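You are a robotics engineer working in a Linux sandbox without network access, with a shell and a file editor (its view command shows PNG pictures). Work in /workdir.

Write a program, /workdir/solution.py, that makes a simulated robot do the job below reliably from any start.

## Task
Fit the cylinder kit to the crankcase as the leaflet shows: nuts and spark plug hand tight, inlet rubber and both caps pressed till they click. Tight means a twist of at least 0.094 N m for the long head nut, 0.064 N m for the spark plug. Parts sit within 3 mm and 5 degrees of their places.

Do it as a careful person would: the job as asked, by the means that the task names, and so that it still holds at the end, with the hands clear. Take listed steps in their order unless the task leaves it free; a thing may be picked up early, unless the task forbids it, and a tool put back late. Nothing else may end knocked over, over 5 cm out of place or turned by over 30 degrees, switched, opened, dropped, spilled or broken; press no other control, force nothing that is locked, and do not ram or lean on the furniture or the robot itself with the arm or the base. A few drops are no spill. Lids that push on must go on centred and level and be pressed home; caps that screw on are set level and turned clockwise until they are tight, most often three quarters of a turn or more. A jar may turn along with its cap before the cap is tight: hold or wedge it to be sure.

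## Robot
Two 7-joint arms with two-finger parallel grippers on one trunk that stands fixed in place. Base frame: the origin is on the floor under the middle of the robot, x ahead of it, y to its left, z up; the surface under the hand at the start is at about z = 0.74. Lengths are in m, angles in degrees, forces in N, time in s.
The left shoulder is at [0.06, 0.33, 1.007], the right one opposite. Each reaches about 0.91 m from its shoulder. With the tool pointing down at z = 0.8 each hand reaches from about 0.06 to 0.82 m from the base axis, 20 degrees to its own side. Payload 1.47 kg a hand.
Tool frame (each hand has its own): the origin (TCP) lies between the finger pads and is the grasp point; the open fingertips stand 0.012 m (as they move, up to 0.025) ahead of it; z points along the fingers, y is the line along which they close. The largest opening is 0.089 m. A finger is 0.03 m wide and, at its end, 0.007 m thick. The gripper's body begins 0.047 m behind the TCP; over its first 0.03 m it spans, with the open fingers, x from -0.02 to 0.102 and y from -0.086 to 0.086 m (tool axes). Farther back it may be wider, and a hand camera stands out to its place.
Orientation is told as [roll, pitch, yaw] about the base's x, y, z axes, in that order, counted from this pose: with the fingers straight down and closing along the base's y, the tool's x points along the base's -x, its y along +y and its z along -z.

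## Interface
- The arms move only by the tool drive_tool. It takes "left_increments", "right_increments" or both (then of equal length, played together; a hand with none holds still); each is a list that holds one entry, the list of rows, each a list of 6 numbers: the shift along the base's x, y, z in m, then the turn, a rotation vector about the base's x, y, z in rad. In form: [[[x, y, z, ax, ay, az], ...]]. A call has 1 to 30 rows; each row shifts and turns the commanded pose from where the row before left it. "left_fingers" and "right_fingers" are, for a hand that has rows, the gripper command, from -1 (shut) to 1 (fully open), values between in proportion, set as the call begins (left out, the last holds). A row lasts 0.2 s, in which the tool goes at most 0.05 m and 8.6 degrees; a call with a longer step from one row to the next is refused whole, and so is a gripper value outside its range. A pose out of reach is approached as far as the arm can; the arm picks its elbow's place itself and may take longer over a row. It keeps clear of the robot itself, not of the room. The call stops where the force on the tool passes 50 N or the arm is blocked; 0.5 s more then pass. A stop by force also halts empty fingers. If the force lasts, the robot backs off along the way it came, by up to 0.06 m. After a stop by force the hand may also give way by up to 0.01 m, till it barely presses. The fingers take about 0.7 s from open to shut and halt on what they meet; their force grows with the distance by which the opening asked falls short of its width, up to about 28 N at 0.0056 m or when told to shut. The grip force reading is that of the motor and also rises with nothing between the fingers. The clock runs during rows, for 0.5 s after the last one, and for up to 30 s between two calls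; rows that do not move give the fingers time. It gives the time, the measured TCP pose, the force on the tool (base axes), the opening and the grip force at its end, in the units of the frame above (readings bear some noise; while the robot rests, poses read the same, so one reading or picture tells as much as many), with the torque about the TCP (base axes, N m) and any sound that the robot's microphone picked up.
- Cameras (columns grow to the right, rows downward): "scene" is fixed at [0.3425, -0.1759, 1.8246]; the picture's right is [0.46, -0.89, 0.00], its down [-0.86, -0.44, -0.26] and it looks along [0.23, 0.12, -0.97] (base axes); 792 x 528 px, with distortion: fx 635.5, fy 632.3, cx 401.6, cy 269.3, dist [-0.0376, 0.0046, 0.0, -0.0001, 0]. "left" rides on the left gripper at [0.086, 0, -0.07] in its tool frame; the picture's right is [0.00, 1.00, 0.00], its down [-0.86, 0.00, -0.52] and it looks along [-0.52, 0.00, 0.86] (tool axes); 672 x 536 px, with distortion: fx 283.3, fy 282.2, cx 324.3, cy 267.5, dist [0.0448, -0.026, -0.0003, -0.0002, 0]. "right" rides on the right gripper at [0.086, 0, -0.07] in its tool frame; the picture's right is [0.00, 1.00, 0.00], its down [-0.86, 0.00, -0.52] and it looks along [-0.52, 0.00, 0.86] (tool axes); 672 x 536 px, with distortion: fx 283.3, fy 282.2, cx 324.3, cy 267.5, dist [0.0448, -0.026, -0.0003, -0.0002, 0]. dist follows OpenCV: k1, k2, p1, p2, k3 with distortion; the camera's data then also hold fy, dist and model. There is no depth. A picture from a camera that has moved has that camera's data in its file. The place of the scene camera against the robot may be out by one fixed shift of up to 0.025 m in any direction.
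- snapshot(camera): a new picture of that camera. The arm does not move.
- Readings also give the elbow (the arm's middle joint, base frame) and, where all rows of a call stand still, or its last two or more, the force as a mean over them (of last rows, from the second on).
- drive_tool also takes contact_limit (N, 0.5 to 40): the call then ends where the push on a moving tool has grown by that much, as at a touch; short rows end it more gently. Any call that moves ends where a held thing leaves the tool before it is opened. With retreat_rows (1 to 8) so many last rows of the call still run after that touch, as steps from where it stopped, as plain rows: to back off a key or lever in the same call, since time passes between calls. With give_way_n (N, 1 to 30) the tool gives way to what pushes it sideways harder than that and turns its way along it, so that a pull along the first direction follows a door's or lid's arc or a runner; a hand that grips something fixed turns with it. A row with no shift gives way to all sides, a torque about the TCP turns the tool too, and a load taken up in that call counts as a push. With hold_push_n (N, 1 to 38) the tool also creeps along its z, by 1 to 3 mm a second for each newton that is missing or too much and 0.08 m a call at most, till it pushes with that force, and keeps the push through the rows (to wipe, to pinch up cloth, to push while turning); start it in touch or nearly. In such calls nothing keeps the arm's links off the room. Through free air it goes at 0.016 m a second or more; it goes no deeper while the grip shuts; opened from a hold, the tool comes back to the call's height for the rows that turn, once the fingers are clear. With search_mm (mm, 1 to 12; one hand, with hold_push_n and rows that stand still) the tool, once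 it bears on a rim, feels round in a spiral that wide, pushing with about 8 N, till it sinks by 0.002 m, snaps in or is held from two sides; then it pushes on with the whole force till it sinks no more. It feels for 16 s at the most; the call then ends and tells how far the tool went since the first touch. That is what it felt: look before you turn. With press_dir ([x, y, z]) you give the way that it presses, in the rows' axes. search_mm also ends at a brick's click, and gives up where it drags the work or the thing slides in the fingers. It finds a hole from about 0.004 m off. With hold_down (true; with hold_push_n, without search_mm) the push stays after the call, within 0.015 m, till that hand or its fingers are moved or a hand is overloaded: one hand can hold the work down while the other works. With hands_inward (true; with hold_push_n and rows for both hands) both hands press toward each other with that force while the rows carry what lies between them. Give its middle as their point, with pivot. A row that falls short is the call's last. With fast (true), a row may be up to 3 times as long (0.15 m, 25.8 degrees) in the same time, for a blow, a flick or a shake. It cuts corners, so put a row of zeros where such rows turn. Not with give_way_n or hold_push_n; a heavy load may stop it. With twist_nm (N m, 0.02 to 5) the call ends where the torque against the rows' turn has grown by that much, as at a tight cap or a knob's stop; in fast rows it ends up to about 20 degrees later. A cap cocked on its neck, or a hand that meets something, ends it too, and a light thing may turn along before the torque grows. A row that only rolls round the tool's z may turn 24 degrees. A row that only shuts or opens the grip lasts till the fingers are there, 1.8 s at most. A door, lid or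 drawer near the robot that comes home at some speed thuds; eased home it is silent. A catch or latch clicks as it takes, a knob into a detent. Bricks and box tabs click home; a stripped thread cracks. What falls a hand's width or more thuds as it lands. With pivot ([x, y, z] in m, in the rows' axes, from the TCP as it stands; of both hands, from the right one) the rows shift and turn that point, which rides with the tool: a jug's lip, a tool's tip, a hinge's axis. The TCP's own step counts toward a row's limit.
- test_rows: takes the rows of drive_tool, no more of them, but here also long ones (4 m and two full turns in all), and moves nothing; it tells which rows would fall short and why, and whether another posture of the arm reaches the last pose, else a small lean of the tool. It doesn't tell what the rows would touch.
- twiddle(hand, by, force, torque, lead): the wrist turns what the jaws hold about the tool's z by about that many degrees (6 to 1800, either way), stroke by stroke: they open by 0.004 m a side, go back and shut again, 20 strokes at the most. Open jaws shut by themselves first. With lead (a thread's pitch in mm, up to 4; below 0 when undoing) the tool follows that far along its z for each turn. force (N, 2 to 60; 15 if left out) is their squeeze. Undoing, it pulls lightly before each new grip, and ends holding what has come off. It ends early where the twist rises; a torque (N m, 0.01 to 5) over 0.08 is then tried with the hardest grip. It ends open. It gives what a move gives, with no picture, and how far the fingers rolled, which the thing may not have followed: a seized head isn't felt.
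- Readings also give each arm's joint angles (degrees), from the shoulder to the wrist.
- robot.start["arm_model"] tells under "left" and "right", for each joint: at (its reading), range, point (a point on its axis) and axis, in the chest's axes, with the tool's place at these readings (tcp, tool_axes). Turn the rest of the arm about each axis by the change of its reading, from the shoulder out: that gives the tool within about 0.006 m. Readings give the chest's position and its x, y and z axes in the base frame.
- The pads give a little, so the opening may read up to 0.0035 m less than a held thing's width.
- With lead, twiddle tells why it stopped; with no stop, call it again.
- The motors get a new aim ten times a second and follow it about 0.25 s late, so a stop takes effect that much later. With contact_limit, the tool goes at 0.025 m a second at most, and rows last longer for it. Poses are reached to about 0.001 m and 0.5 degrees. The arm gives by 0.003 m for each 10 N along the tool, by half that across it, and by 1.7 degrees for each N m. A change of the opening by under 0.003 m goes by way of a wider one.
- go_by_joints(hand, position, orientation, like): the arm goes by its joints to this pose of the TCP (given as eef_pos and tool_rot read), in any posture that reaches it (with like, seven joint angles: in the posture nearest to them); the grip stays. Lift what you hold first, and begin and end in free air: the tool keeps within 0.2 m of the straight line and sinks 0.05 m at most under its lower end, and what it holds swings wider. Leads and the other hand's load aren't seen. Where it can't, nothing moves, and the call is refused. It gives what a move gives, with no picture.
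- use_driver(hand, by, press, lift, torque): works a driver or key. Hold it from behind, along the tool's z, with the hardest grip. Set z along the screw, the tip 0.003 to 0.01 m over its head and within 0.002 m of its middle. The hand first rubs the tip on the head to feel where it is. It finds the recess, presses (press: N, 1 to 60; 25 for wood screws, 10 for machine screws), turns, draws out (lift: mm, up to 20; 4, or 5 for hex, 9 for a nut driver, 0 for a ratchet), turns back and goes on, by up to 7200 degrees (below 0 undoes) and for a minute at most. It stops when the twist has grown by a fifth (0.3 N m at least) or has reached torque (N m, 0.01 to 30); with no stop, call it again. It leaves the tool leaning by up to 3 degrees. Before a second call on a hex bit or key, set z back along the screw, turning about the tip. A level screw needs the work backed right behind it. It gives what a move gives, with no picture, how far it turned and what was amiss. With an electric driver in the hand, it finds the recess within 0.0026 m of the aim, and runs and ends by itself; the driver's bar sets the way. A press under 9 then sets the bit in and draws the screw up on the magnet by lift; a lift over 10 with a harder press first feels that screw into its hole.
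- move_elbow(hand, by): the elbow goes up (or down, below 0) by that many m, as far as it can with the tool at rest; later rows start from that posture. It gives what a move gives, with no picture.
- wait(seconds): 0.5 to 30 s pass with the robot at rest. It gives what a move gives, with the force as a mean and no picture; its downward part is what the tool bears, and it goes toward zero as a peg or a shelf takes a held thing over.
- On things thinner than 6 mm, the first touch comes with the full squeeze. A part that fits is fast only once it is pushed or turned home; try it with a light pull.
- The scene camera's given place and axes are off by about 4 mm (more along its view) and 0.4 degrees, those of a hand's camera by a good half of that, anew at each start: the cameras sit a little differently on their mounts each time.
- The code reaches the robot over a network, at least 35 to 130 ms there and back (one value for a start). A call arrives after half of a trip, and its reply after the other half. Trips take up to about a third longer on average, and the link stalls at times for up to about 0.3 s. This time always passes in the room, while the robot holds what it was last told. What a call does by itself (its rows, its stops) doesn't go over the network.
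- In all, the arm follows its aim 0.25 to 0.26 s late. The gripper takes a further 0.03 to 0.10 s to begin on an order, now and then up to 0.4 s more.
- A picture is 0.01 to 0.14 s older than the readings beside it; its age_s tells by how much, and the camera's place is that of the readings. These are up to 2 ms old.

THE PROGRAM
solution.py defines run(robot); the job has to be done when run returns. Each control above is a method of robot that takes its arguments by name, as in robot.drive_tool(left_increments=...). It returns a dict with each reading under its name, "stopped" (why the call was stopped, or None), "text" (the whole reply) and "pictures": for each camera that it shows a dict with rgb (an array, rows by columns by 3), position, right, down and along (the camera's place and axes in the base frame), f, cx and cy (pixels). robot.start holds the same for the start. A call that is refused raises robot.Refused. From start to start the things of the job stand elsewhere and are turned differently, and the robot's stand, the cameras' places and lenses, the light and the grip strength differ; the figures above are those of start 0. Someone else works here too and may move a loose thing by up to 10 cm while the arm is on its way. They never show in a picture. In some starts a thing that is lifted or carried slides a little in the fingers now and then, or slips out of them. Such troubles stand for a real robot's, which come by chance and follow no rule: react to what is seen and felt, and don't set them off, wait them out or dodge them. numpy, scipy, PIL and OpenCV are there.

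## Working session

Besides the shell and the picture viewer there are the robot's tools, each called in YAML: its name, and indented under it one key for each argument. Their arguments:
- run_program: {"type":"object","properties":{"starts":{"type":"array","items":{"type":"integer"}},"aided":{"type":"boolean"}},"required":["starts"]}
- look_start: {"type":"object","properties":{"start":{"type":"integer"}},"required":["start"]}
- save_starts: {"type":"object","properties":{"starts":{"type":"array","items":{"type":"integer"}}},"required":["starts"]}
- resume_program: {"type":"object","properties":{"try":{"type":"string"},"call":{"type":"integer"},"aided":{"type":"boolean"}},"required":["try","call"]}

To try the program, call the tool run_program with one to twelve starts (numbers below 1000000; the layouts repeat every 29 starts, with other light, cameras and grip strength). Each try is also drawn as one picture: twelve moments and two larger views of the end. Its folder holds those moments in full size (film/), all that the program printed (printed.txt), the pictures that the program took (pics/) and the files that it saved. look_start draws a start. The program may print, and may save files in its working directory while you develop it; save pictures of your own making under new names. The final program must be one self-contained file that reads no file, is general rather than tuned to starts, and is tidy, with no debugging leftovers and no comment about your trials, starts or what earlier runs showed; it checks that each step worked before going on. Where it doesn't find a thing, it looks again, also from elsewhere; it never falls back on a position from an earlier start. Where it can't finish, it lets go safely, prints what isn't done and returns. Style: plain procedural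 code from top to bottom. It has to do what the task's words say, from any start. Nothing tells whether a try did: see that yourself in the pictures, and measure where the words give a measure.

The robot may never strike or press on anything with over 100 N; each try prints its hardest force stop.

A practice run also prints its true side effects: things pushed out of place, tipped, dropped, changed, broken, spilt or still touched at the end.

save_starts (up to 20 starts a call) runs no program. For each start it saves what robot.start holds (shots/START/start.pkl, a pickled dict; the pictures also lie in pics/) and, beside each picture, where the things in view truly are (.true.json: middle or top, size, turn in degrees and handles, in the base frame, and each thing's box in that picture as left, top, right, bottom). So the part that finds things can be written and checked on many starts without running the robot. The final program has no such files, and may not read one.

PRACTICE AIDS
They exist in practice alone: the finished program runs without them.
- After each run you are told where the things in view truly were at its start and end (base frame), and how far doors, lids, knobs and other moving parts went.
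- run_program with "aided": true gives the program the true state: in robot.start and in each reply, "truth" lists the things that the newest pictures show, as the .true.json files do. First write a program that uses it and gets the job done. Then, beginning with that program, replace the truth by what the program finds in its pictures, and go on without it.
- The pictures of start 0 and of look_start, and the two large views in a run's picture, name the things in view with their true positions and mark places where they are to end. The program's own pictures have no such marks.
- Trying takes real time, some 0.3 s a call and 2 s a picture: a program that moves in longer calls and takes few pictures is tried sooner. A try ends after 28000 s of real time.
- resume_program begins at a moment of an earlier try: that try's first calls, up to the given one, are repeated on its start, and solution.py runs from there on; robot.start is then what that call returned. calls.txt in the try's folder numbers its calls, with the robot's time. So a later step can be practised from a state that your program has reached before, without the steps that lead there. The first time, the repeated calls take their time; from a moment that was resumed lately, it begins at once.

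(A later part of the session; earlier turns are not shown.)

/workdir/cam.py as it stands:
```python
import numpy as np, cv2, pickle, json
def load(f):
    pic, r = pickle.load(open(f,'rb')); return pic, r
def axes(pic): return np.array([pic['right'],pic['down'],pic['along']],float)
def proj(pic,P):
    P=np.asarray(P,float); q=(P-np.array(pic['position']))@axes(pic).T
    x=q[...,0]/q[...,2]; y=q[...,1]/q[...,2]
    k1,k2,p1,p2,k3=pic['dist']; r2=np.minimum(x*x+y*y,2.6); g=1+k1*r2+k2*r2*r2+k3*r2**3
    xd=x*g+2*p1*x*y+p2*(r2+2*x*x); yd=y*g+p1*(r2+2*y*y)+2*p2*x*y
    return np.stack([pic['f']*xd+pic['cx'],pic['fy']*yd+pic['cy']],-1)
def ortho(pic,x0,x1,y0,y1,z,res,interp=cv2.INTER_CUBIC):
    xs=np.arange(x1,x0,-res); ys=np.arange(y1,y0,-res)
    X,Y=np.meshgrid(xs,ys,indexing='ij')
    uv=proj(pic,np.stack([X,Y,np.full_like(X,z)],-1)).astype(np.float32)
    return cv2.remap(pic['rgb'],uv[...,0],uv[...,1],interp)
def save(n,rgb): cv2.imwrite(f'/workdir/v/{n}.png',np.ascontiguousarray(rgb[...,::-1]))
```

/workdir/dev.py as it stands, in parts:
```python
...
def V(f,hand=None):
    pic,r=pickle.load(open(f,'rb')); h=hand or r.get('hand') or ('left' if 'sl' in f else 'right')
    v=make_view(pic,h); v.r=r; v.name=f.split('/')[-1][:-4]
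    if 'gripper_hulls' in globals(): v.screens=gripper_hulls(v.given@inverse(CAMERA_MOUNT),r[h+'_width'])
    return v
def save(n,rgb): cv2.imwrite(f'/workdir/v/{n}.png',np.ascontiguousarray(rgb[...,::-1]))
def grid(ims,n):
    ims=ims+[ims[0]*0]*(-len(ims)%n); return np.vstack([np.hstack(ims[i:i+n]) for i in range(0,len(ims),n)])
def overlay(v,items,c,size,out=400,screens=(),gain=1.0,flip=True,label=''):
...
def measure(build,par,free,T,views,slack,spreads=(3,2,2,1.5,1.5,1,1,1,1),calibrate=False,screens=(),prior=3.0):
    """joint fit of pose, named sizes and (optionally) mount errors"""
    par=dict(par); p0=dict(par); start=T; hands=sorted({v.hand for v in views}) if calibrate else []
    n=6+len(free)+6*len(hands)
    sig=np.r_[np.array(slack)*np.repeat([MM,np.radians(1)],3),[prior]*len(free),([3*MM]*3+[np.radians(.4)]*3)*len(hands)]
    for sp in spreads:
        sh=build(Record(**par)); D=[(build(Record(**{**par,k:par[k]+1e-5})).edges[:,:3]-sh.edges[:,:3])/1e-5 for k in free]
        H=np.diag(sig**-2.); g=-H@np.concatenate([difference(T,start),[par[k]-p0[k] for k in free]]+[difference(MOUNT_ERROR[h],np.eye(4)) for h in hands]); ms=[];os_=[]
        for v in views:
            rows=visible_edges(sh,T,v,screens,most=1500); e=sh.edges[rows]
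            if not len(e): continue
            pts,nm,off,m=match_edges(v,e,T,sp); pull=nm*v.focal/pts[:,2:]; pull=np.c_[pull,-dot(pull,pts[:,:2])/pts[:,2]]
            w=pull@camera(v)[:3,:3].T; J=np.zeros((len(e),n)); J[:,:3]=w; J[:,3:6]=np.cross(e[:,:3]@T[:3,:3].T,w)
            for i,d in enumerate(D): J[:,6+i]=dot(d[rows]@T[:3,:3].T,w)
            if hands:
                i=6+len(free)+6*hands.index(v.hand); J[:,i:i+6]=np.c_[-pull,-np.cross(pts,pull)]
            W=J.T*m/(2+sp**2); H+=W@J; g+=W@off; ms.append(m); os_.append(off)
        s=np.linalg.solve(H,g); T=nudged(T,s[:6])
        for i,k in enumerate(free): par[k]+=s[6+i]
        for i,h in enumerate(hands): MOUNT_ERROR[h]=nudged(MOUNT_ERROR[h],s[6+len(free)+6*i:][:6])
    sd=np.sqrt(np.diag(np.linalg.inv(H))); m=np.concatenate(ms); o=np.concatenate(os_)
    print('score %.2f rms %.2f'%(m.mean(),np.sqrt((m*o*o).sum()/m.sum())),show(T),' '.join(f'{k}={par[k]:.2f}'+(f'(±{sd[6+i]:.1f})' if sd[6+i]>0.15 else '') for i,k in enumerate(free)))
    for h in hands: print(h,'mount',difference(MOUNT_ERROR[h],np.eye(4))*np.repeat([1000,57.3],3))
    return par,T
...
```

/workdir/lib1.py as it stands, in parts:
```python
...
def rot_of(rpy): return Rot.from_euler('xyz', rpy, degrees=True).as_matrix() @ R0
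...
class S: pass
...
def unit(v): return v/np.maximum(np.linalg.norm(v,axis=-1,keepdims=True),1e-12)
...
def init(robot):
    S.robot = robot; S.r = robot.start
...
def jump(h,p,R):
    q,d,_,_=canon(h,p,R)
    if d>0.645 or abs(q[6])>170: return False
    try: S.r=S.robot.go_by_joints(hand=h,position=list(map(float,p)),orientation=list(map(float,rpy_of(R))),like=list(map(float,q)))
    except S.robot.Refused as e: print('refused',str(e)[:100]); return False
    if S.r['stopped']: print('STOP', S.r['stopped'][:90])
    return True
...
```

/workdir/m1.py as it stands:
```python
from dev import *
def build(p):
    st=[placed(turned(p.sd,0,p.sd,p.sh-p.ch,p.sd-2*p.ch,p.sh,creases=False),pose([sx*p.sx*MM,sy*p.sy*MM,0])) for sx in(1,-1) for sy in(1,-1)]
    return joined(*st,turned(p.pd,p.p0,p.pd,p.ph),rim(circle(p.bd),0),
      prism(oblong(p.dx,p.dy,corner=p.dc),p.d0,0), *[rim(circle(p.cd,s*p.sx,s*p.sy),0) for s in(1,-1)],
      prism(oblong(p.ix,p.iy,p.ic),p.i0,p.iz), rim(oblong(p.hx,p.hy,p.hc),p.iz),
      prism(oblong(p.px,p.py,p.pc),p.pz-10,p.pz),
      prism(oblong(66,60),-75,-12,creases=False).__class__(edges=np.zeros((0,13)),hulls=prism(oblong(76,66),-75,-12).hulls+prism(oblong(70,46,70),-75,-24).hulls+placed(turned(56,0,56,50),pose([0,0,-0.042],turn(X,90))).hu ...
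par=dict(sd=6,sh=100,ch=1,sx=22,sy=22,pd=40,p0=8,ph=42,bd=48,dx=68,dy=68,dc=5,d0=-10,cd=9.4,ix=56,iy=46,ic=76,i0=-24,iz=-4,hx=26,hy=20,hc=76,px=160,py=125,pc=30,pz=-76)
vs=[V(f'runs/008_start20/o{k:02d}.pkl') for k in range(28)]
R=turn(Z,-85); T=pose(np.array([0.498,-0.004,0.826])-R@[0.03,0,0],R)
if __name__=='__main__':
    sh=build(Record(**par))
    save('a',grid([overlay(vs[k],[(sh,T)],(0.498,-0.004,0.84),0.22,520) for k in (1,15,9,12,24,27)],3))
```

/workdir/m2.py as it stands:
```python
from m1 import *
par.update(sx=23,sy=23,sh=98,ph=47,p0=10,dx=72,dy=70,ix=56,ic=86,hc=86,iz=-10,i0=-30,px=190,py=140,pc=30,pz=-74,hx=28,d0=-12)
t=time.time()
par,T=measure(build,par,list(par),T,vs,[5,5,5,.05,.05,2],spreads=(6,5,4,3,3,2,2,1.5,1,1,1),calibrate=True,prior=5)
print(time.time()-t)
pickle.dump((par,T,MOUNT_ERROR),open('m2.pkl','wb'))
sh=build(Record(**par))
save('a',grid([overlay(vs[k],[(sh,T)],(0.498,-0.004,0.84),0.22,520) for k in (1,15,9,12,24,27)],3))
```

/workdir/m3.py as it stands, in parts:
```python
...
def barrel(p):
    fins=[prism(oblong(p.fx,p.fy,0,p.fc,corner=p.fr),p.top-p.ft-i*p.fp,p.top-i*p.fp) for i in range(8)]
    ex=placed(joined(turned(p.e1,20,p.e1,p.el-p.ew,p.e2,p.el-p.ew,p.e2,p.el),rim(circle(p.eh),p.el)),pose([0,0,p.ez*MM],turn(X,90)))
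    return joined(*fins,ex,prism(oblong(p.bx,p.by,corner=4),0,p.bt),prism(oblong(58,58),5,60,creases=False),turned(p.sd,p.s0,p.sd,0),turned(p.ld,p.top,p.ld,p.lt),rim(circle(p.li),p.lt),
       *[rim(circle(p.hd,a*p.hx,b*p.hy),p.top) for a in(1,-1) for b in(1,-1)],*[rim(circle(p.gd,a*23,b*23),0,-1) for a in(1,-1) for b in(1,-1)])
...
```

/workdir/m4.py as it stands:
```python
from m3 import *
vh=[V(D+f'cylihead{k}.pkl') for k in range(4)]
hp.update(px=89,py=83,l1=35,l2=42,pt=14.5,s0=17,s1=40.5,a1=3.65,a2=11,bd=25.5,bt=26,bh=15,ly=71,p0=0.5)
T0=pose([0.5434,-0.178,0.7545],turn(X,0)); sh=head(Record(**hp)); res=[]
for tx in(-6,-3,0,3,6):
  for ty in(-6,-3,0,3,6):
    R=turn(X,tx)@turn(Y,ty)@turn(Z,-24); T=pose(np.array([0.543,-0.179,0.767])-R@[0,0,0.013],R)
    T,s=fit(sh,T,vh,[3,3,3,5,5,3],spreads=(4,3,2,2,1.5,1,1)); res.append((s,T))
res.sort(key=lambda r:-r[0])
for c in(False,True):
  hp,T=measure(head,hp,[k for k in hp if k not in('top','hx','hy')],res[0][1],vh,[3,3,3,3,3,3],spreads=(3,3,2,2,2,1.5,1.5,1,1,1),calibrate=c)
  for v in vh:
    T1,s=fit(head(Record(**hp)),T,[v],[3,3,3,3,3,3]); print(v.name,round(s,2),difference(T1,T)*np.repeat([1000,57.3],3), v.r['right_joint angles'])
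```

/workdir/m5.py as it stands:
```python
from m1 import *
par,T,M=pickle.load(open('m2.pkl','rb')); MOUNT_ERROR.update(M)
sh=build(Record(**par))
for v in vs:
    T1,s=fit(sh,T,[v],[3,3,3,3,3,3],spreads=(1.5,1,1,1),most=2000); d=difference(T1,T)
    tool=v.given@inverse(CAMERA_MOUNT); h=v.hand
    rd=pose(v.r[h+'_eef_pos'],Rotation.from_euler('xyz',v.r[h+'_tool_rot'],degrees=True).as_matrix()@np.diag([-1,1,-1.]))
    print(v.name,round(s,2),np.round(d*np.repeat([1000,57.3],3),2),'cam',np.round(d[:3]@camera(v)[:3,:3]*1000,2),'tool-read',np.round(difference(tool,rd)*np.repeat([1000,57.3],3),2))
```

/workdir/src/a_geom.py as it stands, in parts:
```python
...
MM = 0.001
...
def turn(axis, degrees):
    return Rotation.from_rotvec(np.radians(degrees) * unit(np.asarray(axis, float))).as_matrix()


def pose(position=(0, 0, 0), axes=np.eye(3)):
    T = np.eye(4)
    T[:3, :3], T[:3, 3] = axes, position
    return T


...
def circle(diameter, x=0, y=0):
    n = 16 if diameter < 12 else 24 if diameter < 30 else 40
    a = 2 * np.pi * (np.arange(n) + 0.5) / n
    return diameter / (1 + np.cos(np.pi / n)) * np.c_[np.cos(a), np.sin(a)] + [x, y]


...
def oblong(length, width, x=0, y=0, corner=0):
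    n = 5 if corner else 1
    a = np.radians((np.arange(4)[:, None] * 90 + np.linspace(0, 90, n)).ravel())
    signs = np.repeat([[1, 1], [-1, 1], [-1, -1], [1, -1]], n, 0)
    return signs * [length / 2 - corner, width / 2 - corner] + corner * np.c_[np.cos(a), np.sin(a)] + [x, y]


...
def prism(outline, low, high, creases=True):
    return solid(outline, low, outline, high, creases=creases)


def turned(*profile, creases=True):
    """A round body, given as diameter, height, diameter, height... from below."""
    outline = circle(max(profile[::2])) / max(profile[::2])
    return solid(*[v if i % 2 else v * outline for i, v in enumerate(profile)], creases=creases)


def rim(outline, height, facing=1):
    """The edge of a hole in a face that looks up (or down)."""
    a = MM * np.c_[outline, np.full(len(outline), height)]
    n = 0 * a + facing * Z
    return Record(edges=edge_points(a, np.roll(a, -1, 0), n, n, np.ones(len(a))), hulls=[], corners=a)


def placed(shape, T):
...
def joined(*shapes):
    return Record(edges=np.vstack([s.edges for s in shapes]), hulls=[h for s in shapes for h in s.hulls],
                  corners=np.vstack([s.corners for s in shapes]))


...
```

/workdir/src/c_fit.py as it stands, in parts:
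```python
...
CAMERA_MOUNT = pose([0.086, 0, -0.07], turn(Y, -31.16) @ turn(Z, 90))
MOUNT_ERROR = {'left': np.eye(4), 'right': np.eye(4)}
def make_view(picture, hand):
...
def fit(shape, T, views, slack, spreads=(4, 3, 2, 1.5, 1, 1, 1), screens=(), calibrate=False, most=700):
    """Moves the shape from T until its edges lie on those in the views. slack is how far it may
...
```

View /workdir/v/a.png

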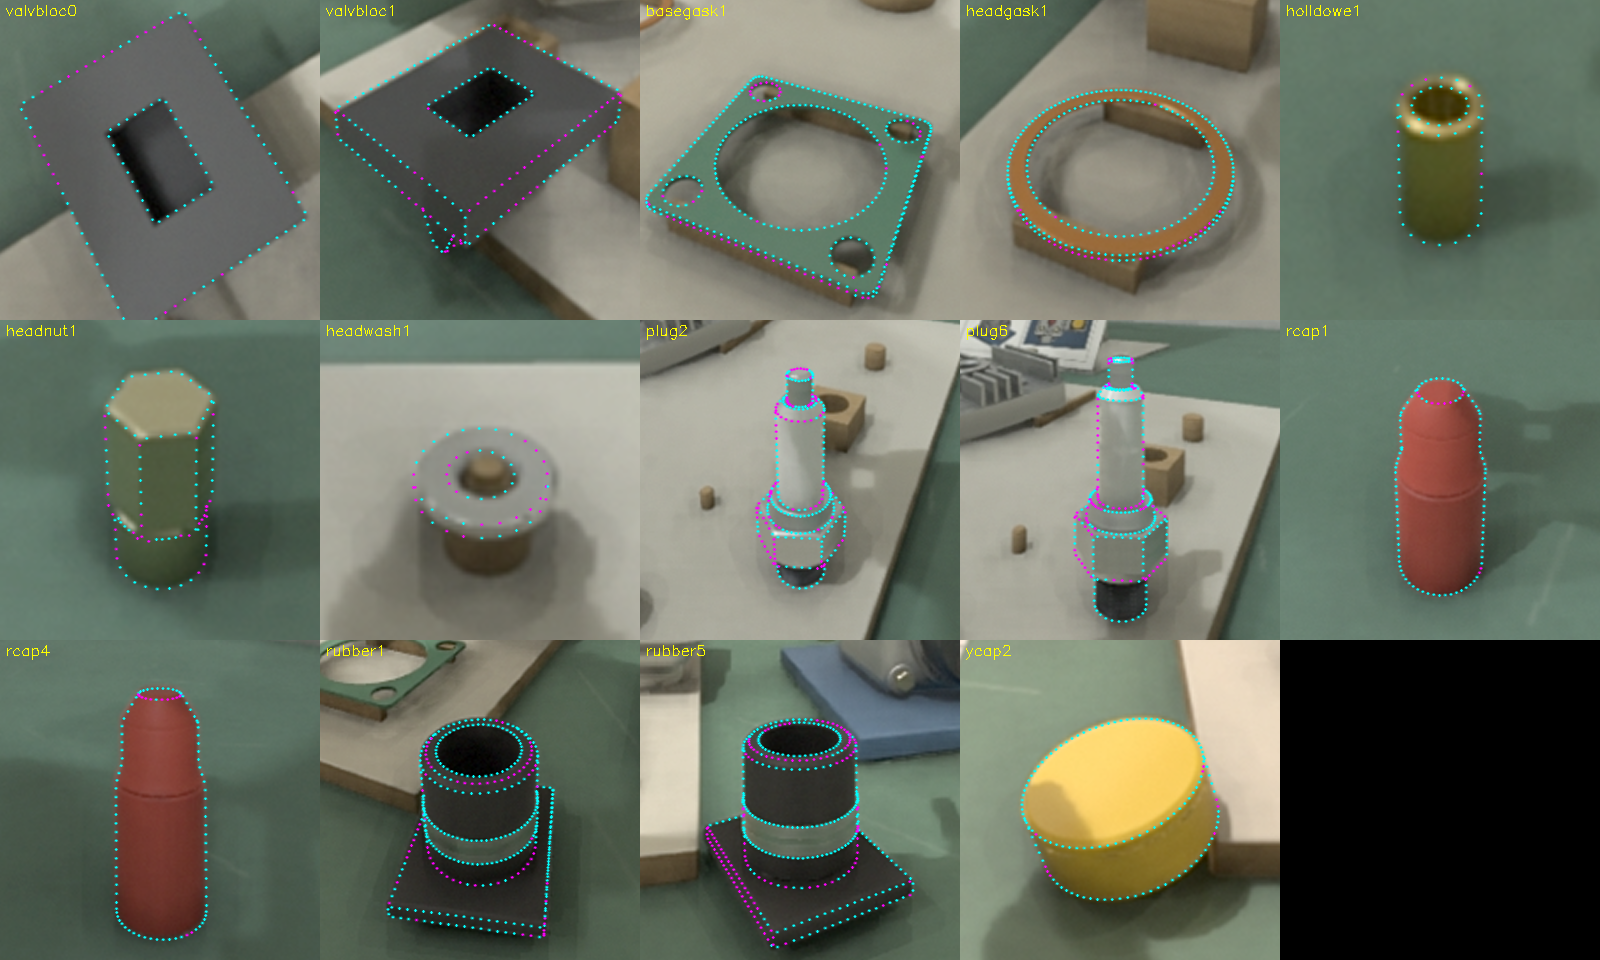

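```bash
cd /workdir && python3 - <<'EOF'
s=open('dev.py').read()
s=s.replace("v=make_view(pic,h); v.r=r;","v=make_view(pic,h); v.r=r; v.pic_given=v.given; v.given=pose(r[h+'_eef_pos'],Rotation.from_euler('xyz',r[h+'_tool_rot'],degrees=True).as_matrix()@np.diag([-1,1,-1.]))@CAMERA_MOUNT;")
open('dev.py','w').write(s)
EOF
python3 m2.py; python3 m5.py | cut -c1-62;  python3 m4.py; python3 m6.py | cut -c1-80
```

```text
score 0.74 rms 0.41 pos [495.3  24.  832. ] yaw -85.1 tilt 0.0 sd=5.07 sh=93.33(±0.3) ch=0.53(±0.3) sx=22.89 sy=22.90 pd=37.18 p0=3.25(±0.2) ph=43.88 bd=46.72 dx=71.74 dy=70.06 dc=6.36(±0.2) d0=-16.94(±0.2) cd=9.45 ix=53.44 iy=43.94 ic=81.72 i0=-41.11(±0.3) iz=-15.83 hx=26.82 hy=20.76 hc=81.59 px=188.02(±0.3) py=138.41(±0.2) pc=27.77 pz=-79.90(±0.2)
left mount [-0.1578  2.4579  1.572   0.0017  0.1852 -0.1701]
right mount [ 2.0108 -1.2262  5.2383  0.1964 -0.0965  0.0571]
3.413283109664917
o00 0.79 [-0.04 -0.13 -0.13 -0.1  -0.07  0.05] cam [0.03 0.08 
o01 0.76 [-0.1   0.1   0.02  0.01 -0.04  0.02] cam [-0.08 -0.1
o02 0.78 [ 0.06 -0.13  0.03  0.02  0.    0.02] cam [-0.13  0.0
o03 0.8 [ 0.16 -0.12 -0.07 -0.02 -0.05  0.04] cam [-0.19  0.04
o04 0.78 [ 0.32 -0.17  0.15 -0.06  0.04  0.08] cam [ 0.18 -0.2
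o05 0.73 [-0.01 -0.55 -0.52 -0.13 -0.14  0.05] cam [ 0.26 -0.0
o06 0.69 [ 0.03  0.04 -0.   -0.02 -0.01  0.05] cam [ 0.04 -0.0
o07 0.76 [-0.1   0.07  0.05  0.05  0.1  -0.01] cam [-0.02 -0.0
o08 0.7 [ 0.07  0.14 -0.01  0.06 -0.08 -0.01] cam [0.14 0.04 0
o09 0.76 [-0.02  0.02 -0.05  0.04 -0.07 -0.01] cam [ 0.03 -0.0
o10 0.74 [-0.19  0.12  0.09 -0.02  0.01  0.07] cam [-0.12  0.2
o11 0.69 [-0.25  0.09 -0.18  0.06 -0.   -0.06] cam [-0.26 -0.1
o12 0.7 [-0.11  0.03  0.12 -0.12  0.05 -0.2 ] cam [-0.1   0.1 
o13 0.69 [ 0.06 -0.07  0.04 -0.06 -0.07 -0.06] cam [-0.01  0.0
o14 0.72 [-0.69  0.14  0.27  0.08 -0.03  0.17] cam [ 0.08  0.0
o15 0.76 [ 0.03 -0.05  0.02 -0.08 -0.08 -0.02] cam [-0.05  0.0
o16 0.81 [ 0.03 -0.09 -0.13 -0.    0.06  0.03] cam [-0.03 -0.1
o17 0.81 [ 0.1  -0.01 -0.04 -0.02  0.   -0.04] cam [-0.07 -0.0
o18 0.76 [ 0.02 -0.13  0.11 -0.06 -0.11  0.01] cam [-0.08  0.1
o19 0.73 [-0.05 -0.04 -0.17  0.01  0.01  0.06] cam [-0.04 -0.1
o20 0.77 [ 0.07 -0.07 -0.26 -0.05  0.08 -0.02] cam [-0.09 -0.2
o21 0.76 [-0.03  0.23 -0.22 -0.06  0.02  0.05] cam [ 0.03 -0.0
o22 0.79 [-0.1   0.06 -0.05  0.01 -0.1  -0.03] cam [0.04 0.03 
o23 0.76 [0.04 0.06 0.15 0.09 0.1  0.05] cam [ 0.07  0.1  -0.1
o24 0.74 [-0.3   0.03  0.57  0.03 -0.22  0.01] cam [ 0.03  0.4
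o25 0.73 [-0.12 -0.15 -0.22 -0.02  0.01  0.1 ] cam [-0.   -0.2
o26 0.69 [-0.15 -0.12  0.05  0.09 -0.06 -0.05] cam [ 0.15  0.0
o27 0.73 [-0.15  0.36 -0.1   0.1   0.07  0.03] cam [-0.12  0.0
score 0.68 rms 0.50 pos [ 544.3 -179.   754.1] yaw -24.3 tilt 6.2 lz=61.18(±0.3) ft=2.19 ly=71.01(±0.2) l1=34.88 l2=42.23 pt=14.40 p0=0.60(±0.2) s0=16.99 s1=40.35 a1=3.67 a2=10.98 px=89.21 py=83.17(±0.2) pr=11.44(±0.3) bd=25.70 bt=26.09 bh=15.35(±0.2) hd=7.55(±0.2)
cylihead0 0.69 [ 0.1955 -0.066   0.0273  0.2474  0.0069 -0.0234] [6.0, 21.2, 0.9, 108.8, 12.3, 55.0, -120.7]
cylihead1 0.68 [-0.3266  0.0956 -0.0112  0.0276  0.45    0.078 ] [31.4, 2.5, -5.8, 142.9, 70.1, -0.4, 110.6]
cylihead2 0.72 [-0.2339 -0.0057 -0.1244  0.186   0.3167  0.0528] [1.5, 13.6, 1.6, 121.2, 45.1, 53.1, 62.5]
cylihead3 0.78 [-0.1987  0.2324  0.0127  0.0898  0.1851  0.0869] [5.8, 37.1, 1.1, 81.7, 19.4, 90.4, 32.0]
score 0.70 rms 0.43 pos [ 544.2 -178.8  753.4] yaw -24.3 tilt 6.0 lz=61.57(±0.3) ft=2.18 ly=71.47(±0.3) l1=35.09 l2=42.50(±0.2) pt=14.32 p0=0.50(±0.2) s0=17.08 s1=40.64(±0.2) a1=3.69 a2=11.01 px=89.93(±0.3) py=83.74(±0.3) pr=11.78(±0.3) bd=25.86(±0.2) bt=26.09 bh=15.50(±0.2) hd=7.59(±0.2)
right mount [ 2.4495 -2.2864  4.4952 -0.0788 -0.2426 -0.0094]
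cylihead0 0.69 [ 0.084  -0.0147  0.1625 -0.2165 -0.1546  0.0016] [6.0, 21.2, 0.9, 108.8, 12.3, 55.0, -120.7]
cylihead1 0.69 [-0.0187 -0.0671  0.0032 -0.2665  0.0263 -0.0597] [31.4, 2.5, -5.8, 142.9, 70.1, -0.4, 110.6]
cylihead2 0.71 [-0.0697  0.0741 -0.1775  0.2563  0.1226 -0.0112] [1.5, 13.6, 1.6, 121.2, 45.1, 53.1, 62.5]
cylihead3 0.77 [-0.2016  0.2148 -0.0507  0.1576  0.1455 -0.0652] [5.8, 37.1, 1.1, 81.7, 19.4, 90.4, 32.0]
reed: score 0.66 rms 0.51 pos [559.7 369.  773.5] yaw -89.6 tilt 0.1 fx=45.43(±0
green: score 0.72 rms 0.51 pos [407.9 207.  757.5] yaw -89.1 tilt 0.3 a=60.39 b=
copper: score 0.73 rms 0.56 pos [456.5 321.6 756.6] yaw -1.5 tilt 0.3 a=54.56 d=
dowel: score 0.75 rms 0.53 pos [431.6 399.6 740.7] yaw 1.1 tilt 0.4 a=8.90(±0.2)
nut: score 0.62 rms 0.47 pos [337.7  38.3 740.2] yaw -58.5 tilt 0.7 a=13.18(±0.4
washer: score 0.75 rms 0.51 pos [ 395.2 -159.8  757.3] yaw 0.1 tilt 0.3 a=14.68(
plug: score 0.52 rms 0.64 pos [ 431.2 -325.3  750.2] yaw -9.5 tilt 0.3 td=13.30(
red: score 0.63 rms 0.63 pos [ 654.  -414.5  741. ] yaw 0.7 tilt 1.1 a=20.46 z1=
rubber: score 0.60 rms 0.64 pos [493.6 219.2 747.4] yaw 17.3 tilt 0.4 fx=45.87(±
left mount [ 1.3709  0.113  -0.6157 -0.3321 -0.014   0.1056]
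ycap: score 0.82 rms 0.39 pos [ 448.  -239.8  744.3] yaw -4.7 tilt 15.8 d=34.76(
right mount [-2.3276 -0.1803  2.0592  0.5454  0.0404  0.2316]
```

```bash
cd /workdir && cat > m7.py <<'EOF'
from m1 import *
par0,T0,M=pickle.load(open('m2.pkl','rb'))
for h,ks in(('left',range(15)),('right',range(15,28))):
  for e in(-0.01,-0.005,0,0.005,0.01):
    MOUNT_ERROR.update(M); ws=[vs[k] for k in ks]
    for v in ws:
        if not hasattr(v,'f0'): v.f0=v.focal
        v.focal=v.f0*(1+e)
    print(e,end=' ')
    import io,contextlib; b=io.StringIO()
    with contextlib.redirect_stdout(b): par,T=measure(build,par0,list(par0),T0,ws,[5,5,5,.05,.05,2],spreads=(2,1.5,1,1,1,1),calibrate=True,prior=5)
    o=b.getvalue().split('\n'); print(o[0][:62],'sx %.2f px %.1f ic %.2f'%(par['sx'],par['px'],par['ic']),o[1])
EOF
sed -i "s/score %.2f rms %.2f/score %.3f rms %.3f/" dev.py; python3 m7.py
```

```text
-0.01 score 0.722 rms 0.441 pos [495.3  24.1 832. ] yaw -85.1 tilt 0 sx 22.96 px 188.8 ic 82.12 left mount [-0.1535  2.1705  2.6444 -0.1354  0.1866 -0.174 ]
-0.005 score 0.724 rms 0.434 pos [495.3  24.1 832. ] yaw -85.1 tilt 0 sx 22.93 px 188.5 ic 81.95 left mount [-0.1665  2.3393  2.023  -0.0654  0.1912 -0.1777]
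0 score 0.725 rms 0.431 pos [495.3  24.  832. ] yaw -85.1 tilt 0 sx 22.90 px 188.2 ic 81.79 left mount [-0.1825  2.4955  1.4058  0.0021  0.1964 -0.1811]
0.005 score 0.725 rms 0.430 pos [495.3  24.  832. ] yaw -85.1 tilt 0 sx 22.87 px 187.8 ic 81.63 left mount [-0.2     2.6626  0.7825  0.0702  0.2022 -0.1846]
0.01 score 0.725 rms 0.433 pos [495.3  24.  832. ] yaw -85.1 tilt 0 sx 22.84 px 187.5 ic 81.47 left mount [-0.2227  2.8074  0.1948  0.1356  0.2098 -0.1901]
-0.01 score 0.745 rms 0.403 pos [495.3  24.  832. ] yaw -85.1 tilt 0 sx 22.95 px 188.5 ic 81.82 right mount [ 1.9698 -1.5945  6.6307  0.0589 -0.0928  0.0855]
-0.005 score 0.748 rms 0.395 pos [495.3  24.  832. ] yaw -85.1 tilt 0 sx 22.92 px 188.2 ic 81.74 right mount [ 1.9736 -1.4129  5.9827  0.1298 -0.0951  0.0839]
0 score 0.749 rms 0.392 pos [495.3  24.  832. ] yaw -85.1 tilt 0 sx 22.89 px 188.0 ic 81.66 right mount [ 1.9834 -1.2482  5.35    0.1971 -0.0997  0.085 ]
0.005 score 0.749 rms 0.393 pos [495.3  24.  832. ] yaw -85.1 tilt 0 sx 22.86 px 187.7 ic 81.58 right mount [ 1.987  -1.0703  4.7025  0.2663 -0.1024  0.0852]
0.01 score 0.745 rms 0.400 pos [495.3  23.9 832.1] yaw -85.1 tilt 0 sx 22.82 px 187.4 ic 81.50 right mount [ 1.9874 -0.8971  4.0585  0.3335 -0.1044  0.0821]
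```

```bash
cd /workdir && cat > m8.py <<'EOF'
from m1 import *
par,T,M=pickle.load(open('m2.pkl','rb')); MOUNT_ERROR.update(M)
for sx,ic in((23.1,82.4),(22.9,81.7),(23,82)):
    par.update(sx=sx,sy=sx,ic=ic,hc=ic)
    par,T=measure(build,par,[k for k in par if k not in('sx','sy','ic','hc')],T,vs,[5,5,5,.05,.05,2],spreads=(2,1.5,1,1,1,1,1),calibrate=True,prior=5)
pickle.dump((par,T,MOUNT_ERROR),open('m2.pkl','wb'))
EOF
python3 m8.py; python3 m6.py
```

```text
score 0.733 rms 0.421 pos [495.3  24.1 831.8] yaw -85.1 tilt 0.0 sd=5.12 sh=94.01(±0.2) ch=0.49(±0.3) pd=37.49 p0=3.25(±0.2) ph=44.20 bd=47.13 dx=72.34 dy=70.64 dc=6.38(±0.2) d0=-17.03(±0.2) cd=9.54 ix=53.84 iy=44.30 i0=-41.14(±0.3) iz=-15.90 hx=27.01 hy=20.93 px=189.51 py=139.56 pc=28.03 pz=-80.51
left mount [-0.1253  2.9149 -0.1979 -0.0097  0.1747 -0.1672]
right mount [ 2.0704 -0.7531  3.4821  0.1952 -0.1075  0.0587]
score 0.735 rms 0.415 pos [495.3  24.  832. ] yaw -85.1 tilt 0.0 sd=5.08 sh=93.33(±0.2) ch=0.51(±0.3) pd=37.17 p0=3.22(±0.2) ph=43.89 bd=46.74 dx=71.76 dy=70.08 dc=6.36(±0.2) d0=-16.96(±0.2) cd=9.45 ix=53.47 iy=43.95 i0=-41.22(±0.3) iz=-15.84 hx=26.81 hy=20.77 px=188.07 py=138.45 pc=27.79 pz=-79.92
left mount [-0.1542  2.4781  1.5222  0.0027  0.1843 -0.17  ]
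right mount [ 2.0043 -1.2102  5.1806  0.1966 -0.0953  0.0595]
score 0.734 rms 0.416 pos [495.3  24.1 831.9] yaw -85.1 tilt 0.0 sd=5.09 sh=93.64(±0.2) ch=0.51(±0.3) pd=37.32 p0=3.23(±0.2) ph=44.03 bd=46.92 dx=72.02 dy=70.34 dc=6.38(±0.2) d0=-16.98(±0.2) cd=9.49 ix=53.64 iy=44.11 i0=-41.21(±0.3) iz=-15.87 hx=26.90 hy=20.84 px=188.72 py=138.95 pc=27.88 pz=-80.18
left mount [-0.1466  2.6662  0.7282 -0.0059  0.1812 -0.169 ]
right mount [ 2.0289 -1.0148  4.3987  0.1929 -0.0999  0.0594]
reed: score 0.654 rms 0.519 pos [559.7 369.  773.5] yaw -89.6 tilt 0.1 fx=45.71(±0.2) fy=37.71 ft=7.59(±0.2) hx=19.13(±0.3) hy=12.94(±0.2) tx=24.68(±0.6) ty=3.36(±0.6) wx=26.39(±1.7) wy=20.65(±1.5) wz=-3.55(±1.7)
green: score 0.721 rms 0.509 pos [407.8 207.  757.4] yaw -89.1 tilt 0.2 a=60.75 b=60.55 c=3.02(±0.4) d=47.06 h=10.09 x=23.01
copper: score 0.728 rms 0.562 pos [456.5 321.6 756.6] yaw -1.9 tilt 0.3 a=54.88 d=45.72
dowel: score 0.753 rms 0.522 pos [431.6 399.6 740.6] yaw 0.0 tilt 0.4 a=8.97(±0.2) t=14.98(±0.3) d=6.02(±0.2)
nut: score 0.617 rms 0.468 pos [337.6  38.3 740.2] yaw -58.6 tilt 0.6 a=13.34(±0.4) s=9.08(±0.4) t=26.34(±0.5) h=12.95(±0.2)
washer: score 0.749 rms 0.520 pos [ 395.2 -159.8  757.1] yaw 0.1 tilt 0.3 a=14.79(±0.3) t=1.41(±0.5) d=7.19(±0.3)
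plug: score 0.515 rms 0.636 pos [ 431.2 -325.3  749.9] yaw -9.5 tilt 0.3 td=13.39(±0.3) z1=12.24(±0.3) af=20.82 z2=22.42(±0.3) cd=17.97 z3=27.20(±0.3) id=11.85 z4=54.17(±0.4) nd=6.43 z5=56.27(±0.3) z6=63.32(±0.3)
red: score 0.627 rms 0.636 pos [ 653.9 -414.5  740.7] yaw -0.5 tilt 1.0 a=20.61 z1=29.77(±0.7) b=17.65(±0.2) z2=32.86(±1.1) z3=42.69(±0.5) c=9.56(±0.3) z4=49.78(±0.3)
rubber: score 0.604 rms 0.645 pos [493.6 219.2 747.4] yaw 17.3 tilt 0.4 fx=45.87(±0.3) fy=37.32(±0.3) ft=3.40(±0.2) d=29.16(±0.2) t=33.34(±0.2) h=21.21(±0.2) bd=29.59(±0.2) b0=10.95(±0.2) b1=18.21(±0.2)
left mount [ 1.3709  0.113  -0.6157 -0.3321 -0.014   0.1056]
ycap: score 0.824 rms 0.393 pos [ 448.  -239.8  744.3] yaw -4.7 tilt 15.8 d=34.76(±0.4) t=11.86(±0.2)
right mount [-2.3276 -0.1803  2.0592  0.5454  0.0404  0.2316]
```

```bash
cd /workdir
cat > m9.py <<'EOF'
from m3 import *
MOUNT_ERROR.update(left=np.eye(4))
vb=[V(f) for f in sorted(glob.glob('runs/009_start6/cylibarr*.pkl'))]
vb=[vb[0],vb[2]]+vb[4:]
bp.update(fx=89.6,fy=83.8,fr=11.6,ft=2,fp=7,el=61,ez=28.5,e1=30.5,e2=33.5,eh=21.5,ew=5,ld=44.5,li=40.2,lt=69.5,s0=-14)
def b2(p): return joined(barrel(p),rim(circle(p.si),p.s0,-1))
bp['si']=43
sh=b2(Record(**bp)); res=[]
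for yaw in(-6,0,6):
  for s in (1,-1):
   for dx in(-4,0,4):
    z=turn(Z,yaw)@Y; y=s*np.cross(Z,z); R=np.c_[np.cross(y,z),y,z]
    T=pose(np.array([0.531,0.5,0.785])-R@[0,-0.0095,0.028+dx*MM],R)
    res.append(fit(sh,T,vb,[4,4,2,2,2,5],spreads=(6,5,4,3,2,2,1.5,1,1)))
res.sort(key=lambda r:-r[1]); print([round(r[1],2) for r in res]); T=res[0][0]
bp.update(b0=0)
def b3(p):
    fins=[prism(oblong(p.fx,p.fy,0,p.fc,corner=p.fr),p.top-p.ft-i*p.fp,p.top-i*p.fp) for i in range(8)]
    ex=placed(joined(turned(p.e1,20,p.e1,p.el-p.ew,p.e2,p.el-p.ew,p.e2,p.el),rim(circle(p.eh),p.el)),pose([0,0,p.ez*MM],turn(X,90)))
    return joined(*fins,ex,prism(oblong(p.bx,p.by,corner=4),p.b0,p.bt),prism(oblong(56,56),5,60,creases=False),turned(p.sd,p.s0,p.sd,p.b0),rim(circle(p.si),p.s0,-1),*[rim(circle(p.gd,a*23,b*23),p.b0,-1) for a in(1,-1) for b in(1,-1)])
bp,T=measure(b3,bp,['b0','bt','bx','by','sd','s0','si','gd'],T,vb,[3,3,3,2,2,3],spreads=(4,3,3,2,2,1.5,1,1,1),calibrate=True)
ims=[overlay(v,[(b3(Record(**bp)),T)],(0.531,0.5,0.785),0.15,450) for v in vb[:2]]
import cam
for n in('g-1','gl-1','gs','g0'):
    p,r=cam.load(f'runs/007_start15/{n}.pkl'); 
    h='left' if np.linalg.norm(np.array(r['left_eef_pos'])-p['position'])>np.linalg.norm(np.array(r['right_eef_pos'])-p['position']) else 'right'
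    v=V(f'runs/007_start15/{n}.pkl','right' if h=='left' else 'left'); ims.append(overlay(v,[],r[h+'_eef_pos'],0.13,450,gain=1.8))
save('a',grid(ims,3))
EOF
python3 m9.py
```

```text
[np.float64(0.57), np.float64(0.52), np.float64(0.52), np.float64(0.51), np.float64(0.5), np.float64(0.49), np.float64(0.46), np.float64(0.41), np.float64(0.41), np.float64(0.33), np.float64(0.33), np.float64(0.29), np.float64(0.29), np.float64(0.29), np.float64(0.29), np.float64(0.28), np.float64(0.26), np.float64(0.25)]
score 0.801 rms 0.395 pos [520.4 471.6 783.6] yaw 114.7 tilt 89.8 b0=1.84 bt=8.46(±0.3) bx=60.71(±0.5) by=60.70(±0.3) sd=45.28(±0.2) s0=-13.20 si=44.43(±0.3) gd=9.66(±0.4)
left mount [0.4419 0.8703 4.3365 0.1212 0.1259 0.2628]
```

View /workdir/v/a.png

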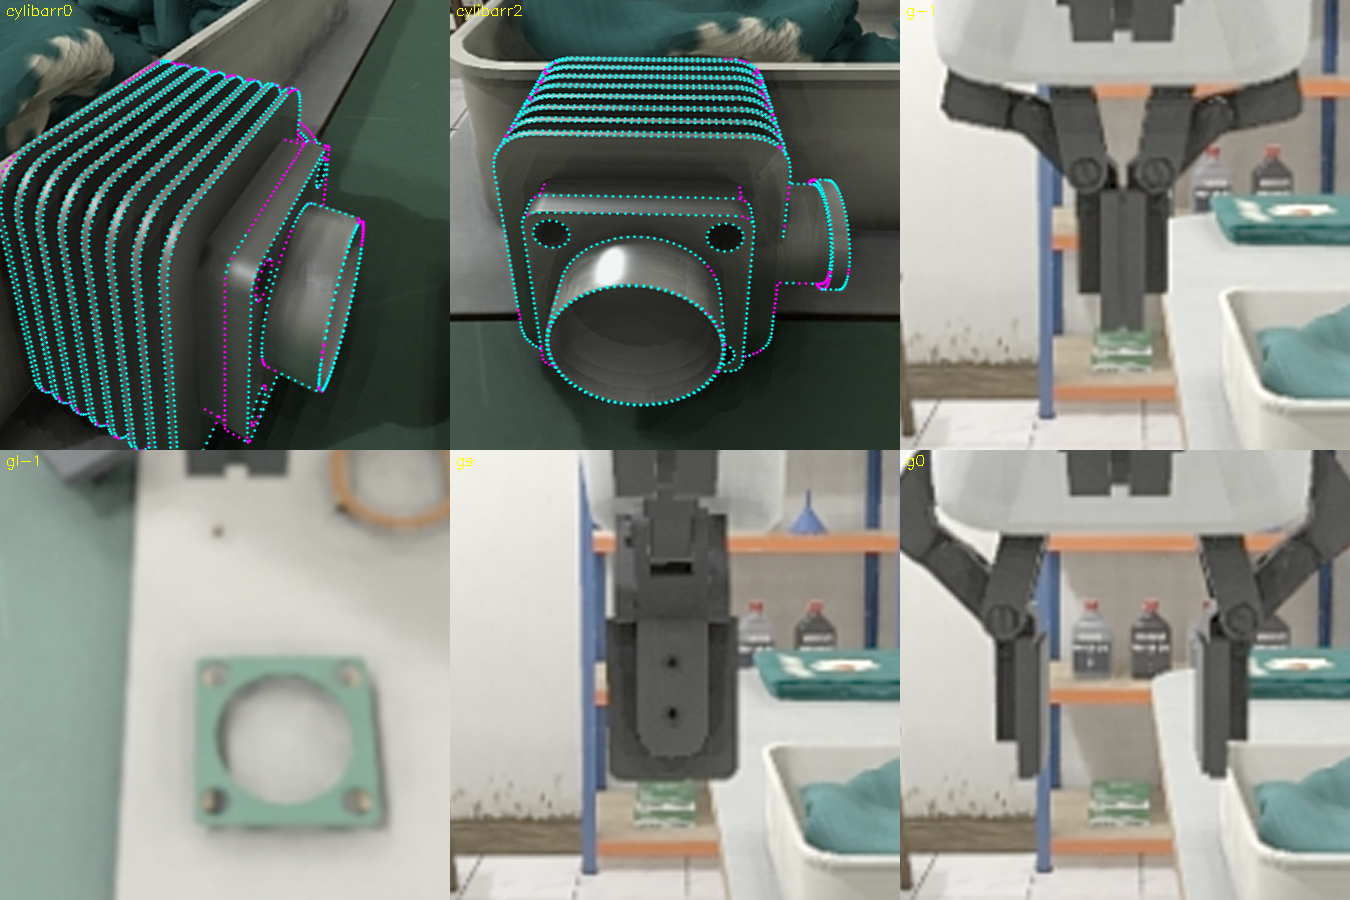

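```bash
cd /workdir && cat lib1.py > solution.py && cat >> solution.py <<'EOF'
def run(robot):
    init(robot); h='left'; rng=np.random.default_rng(1)
    jump('right',[0.33,-0.25,1.1],rot_of([0,0,-60]))
    P=np.array([0.45,0.15,1.0]); R=rot_of([0,0,60]); jump(h,P,R)
    def err(p,R):
        q,Q=pose(h); return np.round(np.r_[(q-p)*1000,np.degrees(Rot.from_matrix(Q@R.T).as_rotvec())],2)
    print('jump',err(P,R))
    cp,cR=P.copy(),R.copy()
    def go(p,R,n,still=0):
        nonlocal cp,cR
        d=np.r_[p-cp,Rot.from_matrix(R@cR.T).as_rotvec()]/n
        S.r=robot.drive_tool(left_increments=[[list(map(float,d))]*n+[[0.0]*6]*still]); cp,cR=p.copy(),R.copy()
    for L,n,a in((0.04,1,0),(0.04,4,0),(0.1,3,20),(0.01,1,0),(0.01,5,0),(0.003,1,0),(0.0015,1,0),(0.01,10,0),(0.01,1,0.3),(0.01,1,0.3)):
        for k in range(3):
            p=cp+L*unit(unit(rng.normal(size=3))+(P-cp)*10); Rn=Rot.from_rotvec(np.radians(a)*unit(rng.normal(size=3)+3*Rot.from_matrix(R@cR.T).as_rotvec())).as_matrix()@cR
            go(p,Rn,n); e=err(p,Rn); S.r=robot.wait(seconds=0.5); e2=err(p,Rn); S.r=robot.wait(seconds=1); print(L,n,a,e,e2,err(p,Rn)[:3])
EOF
```

```text
(no output)
```

run_program:
  starts: [20]
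  aided: true

```text
start 20: the program ran to its end; ended at 121 s after 92 calls; force stops 0; side effects: none; picture: runs/012_start20/film.png
truly, at the start (base frame, m): crankcase stand middle [0.498, -0.004, 0.833], turned -85.0 degrees; hollow dowel middle [0.355, 0.275, 0.757], turned 18.0 degrees; hollow dowel middle [0.432, 0.399, 0.748], turned -173.0 degrees; green base gasket middle [0.408, 0.207, 0.758], turned -89.0 degrees; cylinder barrel middle [0.598, 0.257, 0.791], turned -32.0 degrees; copper head gasket middle [0.456, 0.322, 0.758], turned -89.0 degrees; cylinder head middle [0.543, -0.179, 0.767], turned -24.0 degrees; head washer middle [0.395, -0.16, 0.758], turned -90.0 degrees; head washer middle [0.395, -0.202, 0.758], turned -90.0 degrees; head washer middle [0.395, -0.244, 0.758], turned -90.0 degrees; head washer middle [0.395, -0.286, 0.758], turned -90.0 degrees; reed valve block middle [0.56, 0.369, 0.765], turned -89.0 degrees; long head nut middle [0.325, -0.214, 0.753], turned -136.0 degrees; long head nut middle [0.324, -0.047, 0.753], turned 165.0 degrees; long head nut middle [0.675, -0.133, 0.753], turned 23.0 degrees; long head nut middle [0.337, 0.038, 0.753], turned -88.0 degrees
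truly, at the end (base frame, m): crankcase stand middle [0.498, -0.004, 0.833], turned -85.0 degrees; hollow dowel middle [0.355, 0.275, 0.757], turned 18.0 degrees; hollow dowel middle [0.432, 0.399, 0.748], turned -173.0 degrees; green base gasket middle [0.408, 0.207, 0.758], turned -89.0 degrees; cylinder barrel middle [0.598, 0.257, 0.791], turned -32.0 degrees; copper head gasket middle [0.456, 0.322, 0.758], turned -89.0 degrees; cylinder head middle [0.543, -0.179, 0.767], turned -24.0 degrees; head washer middle [0.395, -0.16, 0.758], turned -90.0 degrees; head washer middle [0.395, -0.202, 0.758], turned -90.0 degrees; head washer middle [0.395, -0.244, 0.758], turned -90.0 degrees; head washer middle [0.395, -0.286, 0.758], turned -90.0 degrees; reed valve block middle [0.56, 0.369, 0.765], turned -89.0 degrees; long head nut middle [0.325, -0.214, 0.753], turned -136.0 degrees; long head nut middle [0.324, -0.047, 0.753], turned 165.0 degrees; long head nut middle [0.675, -0.133, 0.753], turned 23.0 degrees; long head nut middle [0.337, 0.038, 0.753], turned -88.0 degrees
0.17  0.04] [ 0.38 -0.5   1.14  0.12 -0.14  0.04] [ 0.38 -0.5   1.14]
0.1 3 20 [-0.14  2.15  1.86 -0.02 -0.08 -0.12] [-0.44  1.85  1.96 -0.02 -0.08 -0.12] [-0.44  1.85  1.96]
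0.1 3 20 [-1.12 -1.31  0.31 -0.06 -0.07 -0.25] [-0.52 -0.21 -0.49 -0.    0.01 -0.08] [-0.52 -0.21 -0.49]
0.01 1 0 [-0.49 -0.56  0.1  -0.    0.01 -0.08] [-0.49 -0.46 -0.   -0.    0.01  0.02] [-0.49 -0.46 -0.  ]
0.01 1 0 [-0.81 -0.27 -0.2  -0.    0.01  0.02] [-0.71 -0.47 -0.1  -0.    0.01  0.02] [-0.71 -0.47 -0.1 ]
0.01 1 0 [-0.69 -0.62  1.02 -0.06 -0.07  0.05] [-0.69 -0.72  1.02 -0.    0.01  0.02] [-0.69 -0.72  1.02]
0.01 5 0 [ 0.05  0.09  0.29 -0.    0.01  0.02] [ 0.25 -0.01  0.39 -0.    0.01  0.02] [ 0.25 -0.11  0.49]
0.01 5 0 [ 0.66  0.03 -0.11 -0.    0.01 -0.08] [ 0.66  0.03 -0.11 -0.    0.01  0.02] [ 0.66  0.03 -0.11]
0.01 5 0 [ 0.27  0.79  0.26 -0.    0.01  0.02] [ 0.07  0.59  0.36 -0.    0.01 -0.08] [0.07 0.59 0.36]
0.003 1 0 [ 0.08  0.68 -0.44 -0.    0.01  0.02] [-0.02  0.58 -0.24 -0.    0.01  0.02] [-0.02  0.58 -0.34]
0.003 1 0 [ 0.24  0.24  0.37 -0.06 -0.07 -0.05] [ 0.24  0.34  0.27 -0.    0.01  0.02] [0.24 0.34 0.27]
0.003 1 0 [ 0.06  0.39  0.95 -0.    0.01  0.02] [ 0.26  0.29  0.85 -0.    0.01  0.02] [0.26 0.29 0.85]
0.0015 1 0 [-0.23 -0.08  0.41 -0.    0.01  0.02] [-0.23  0.02  0.41 -0.    0.01  0.02] [-0.23  0.02  0.41]
0.0015 1 0 [ 0.24  0.41 -0.27 -0.    0.01 -0.08] [ 0.14  0.51 -0.07 -0.    0.01  0.02] [ 0.14  0.51 -0.17]
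0.0015 1 0 [-0.26 -0.03  1.16 -0.    0.01 -0.08] [-0.26  0.07 -0.04 -0.    0.01  0.02] [-0.16  0.07  0.06]
0.01 10 0 [ 0.47  0.28 -0.28 -0.    0.01 -0.08] [ 0.57  0.18 -0.18 -0.    0.01  0.02] [ 0.57  0.18 -0.18]
0.01 10 0 [ 1.49 -0.64  0.37 -0.    0.01  0.02] [ 1.59 -0.74  0.37 -0.    0.01  0.02] [ 1.59 -0.74  0.37]
0.01 10 0 [ 0.22 -1.52 -0.9  -0.    0.01 -0.08] [ 0.32 -1.32 -0.8  -0.    0.01  0.02] [ 0.32 -1.32 -0.8 ]
0.01 1 0.3 [ 0.98 -1.36 -0.87 -0.26  0.08  0.05] [ 0.78 -1.36 -0.87 -0.26  0.08  0.05] [ 0.78 -1.36 -0.87]
0.01 1 0.3 [-0.18 -2.29 -0.83  0.11  0.03 -0.16] [ 0.22 -2.09 -0.03 -0.03  0.02 -0.02] [ 0.22 -2.09 -0.03]
0.01 1 0.3 [ 0.69 -1.42 -0.23 -0.31 -0.05 -0.11] [ 0.79 -1.32 -0.13 -0.31 -0.05 -0.11] [ 0.79 -1.32 -0.13]
0.01 1 0.3 [-0.32 -1.02 -0.62 -0.15  0.06 -0.19] [-0.12 -1.02 -0.42 -0.15  0.06 -0.19] [-0.12 -1.02 -0.42]
0.01 1 0.3 [-0.09 -1.15 -0.54 -0.03 -0.17  0.1 ] [ 0.31 -1.05 -0.44 -0.03 -0.17  0.1 ] [ 0.31 -1.05 -0.44]
0.01 1 0.3 [-0.02 -1.56 -0.84  0.02 -0.17 -0.09] [-0.12 -1.46 -0.94  0.02 -0.17 -0.19] [-0.12 -1.46 -0.94]
```

```bash
cd /workdir && cat lib1.py > solution.py && cat >> solution.py <<'EOF'
def run(robot):
    init(robot); h='left'; rng=np.random.default_rng(1)
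    jump('right',[0.33,-0.25,1.1],rot_of([0,0,-60]))
    P=np.array([0.45,0.15,1.0]); R=rot_of([0,0,60]); jump(h,P,R)
    f=open('log.txt','w')
    def go(rows,**kw):
        p0,R0_=pose(h); rows=[list(map(float,np.r_[np.array(r[:3])/1000,np.radians(r[3:]) if len(r)>3 else [0,0,0]])) for r in rows]
        S.r=robot.drive_tool(left_increments=[rows],**kw); p1,_=pose(h)
        S.r=robot.wait(seconds=0.5); p2,R2=pose(h); d=np.sum(rows,0)
        print(len(rows),np.round(d[:3]*1000,2),np.round(np.degrees(d[3:]),2),'->',np.round((p1-p0)*1000,1),np.round((p2-p0)*1000,1),np.round(np.degrees(Rot.from_matrix(R2@R0_.T).as_rotvec()),1),file=f)
    for k in range(5): go([[10,0,0]])
    for k in range(5): go([[-10,0,0]])
    for k in range(4): go([[0,0,0]])
    for k in range(8): go([[0,0.3,0]])
    for k in range(4): go([[0,-1,0]])
    for k in range(4): go([[0,0,-2]]*5)
    for k in range(4): go([[0,0,2]]*5+[[0,0,0]]*4)
    for k in range(4): go([[0,0,5],[0,0,-5]])
    for k in range(4): go([[0,0.3,5],[0,0,-5]]+[[0,0,0]]*4)
    for k in range(3): go([[0,0,-1]]*10,contact_limit=3)
    for k in range(3): go([[0,0,1]]*10,contact_limit=3)
    for k in range(4): go([[0,0,0,0.2,0,0]])
    f.close()
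EOF
```

```text
(no output)
```

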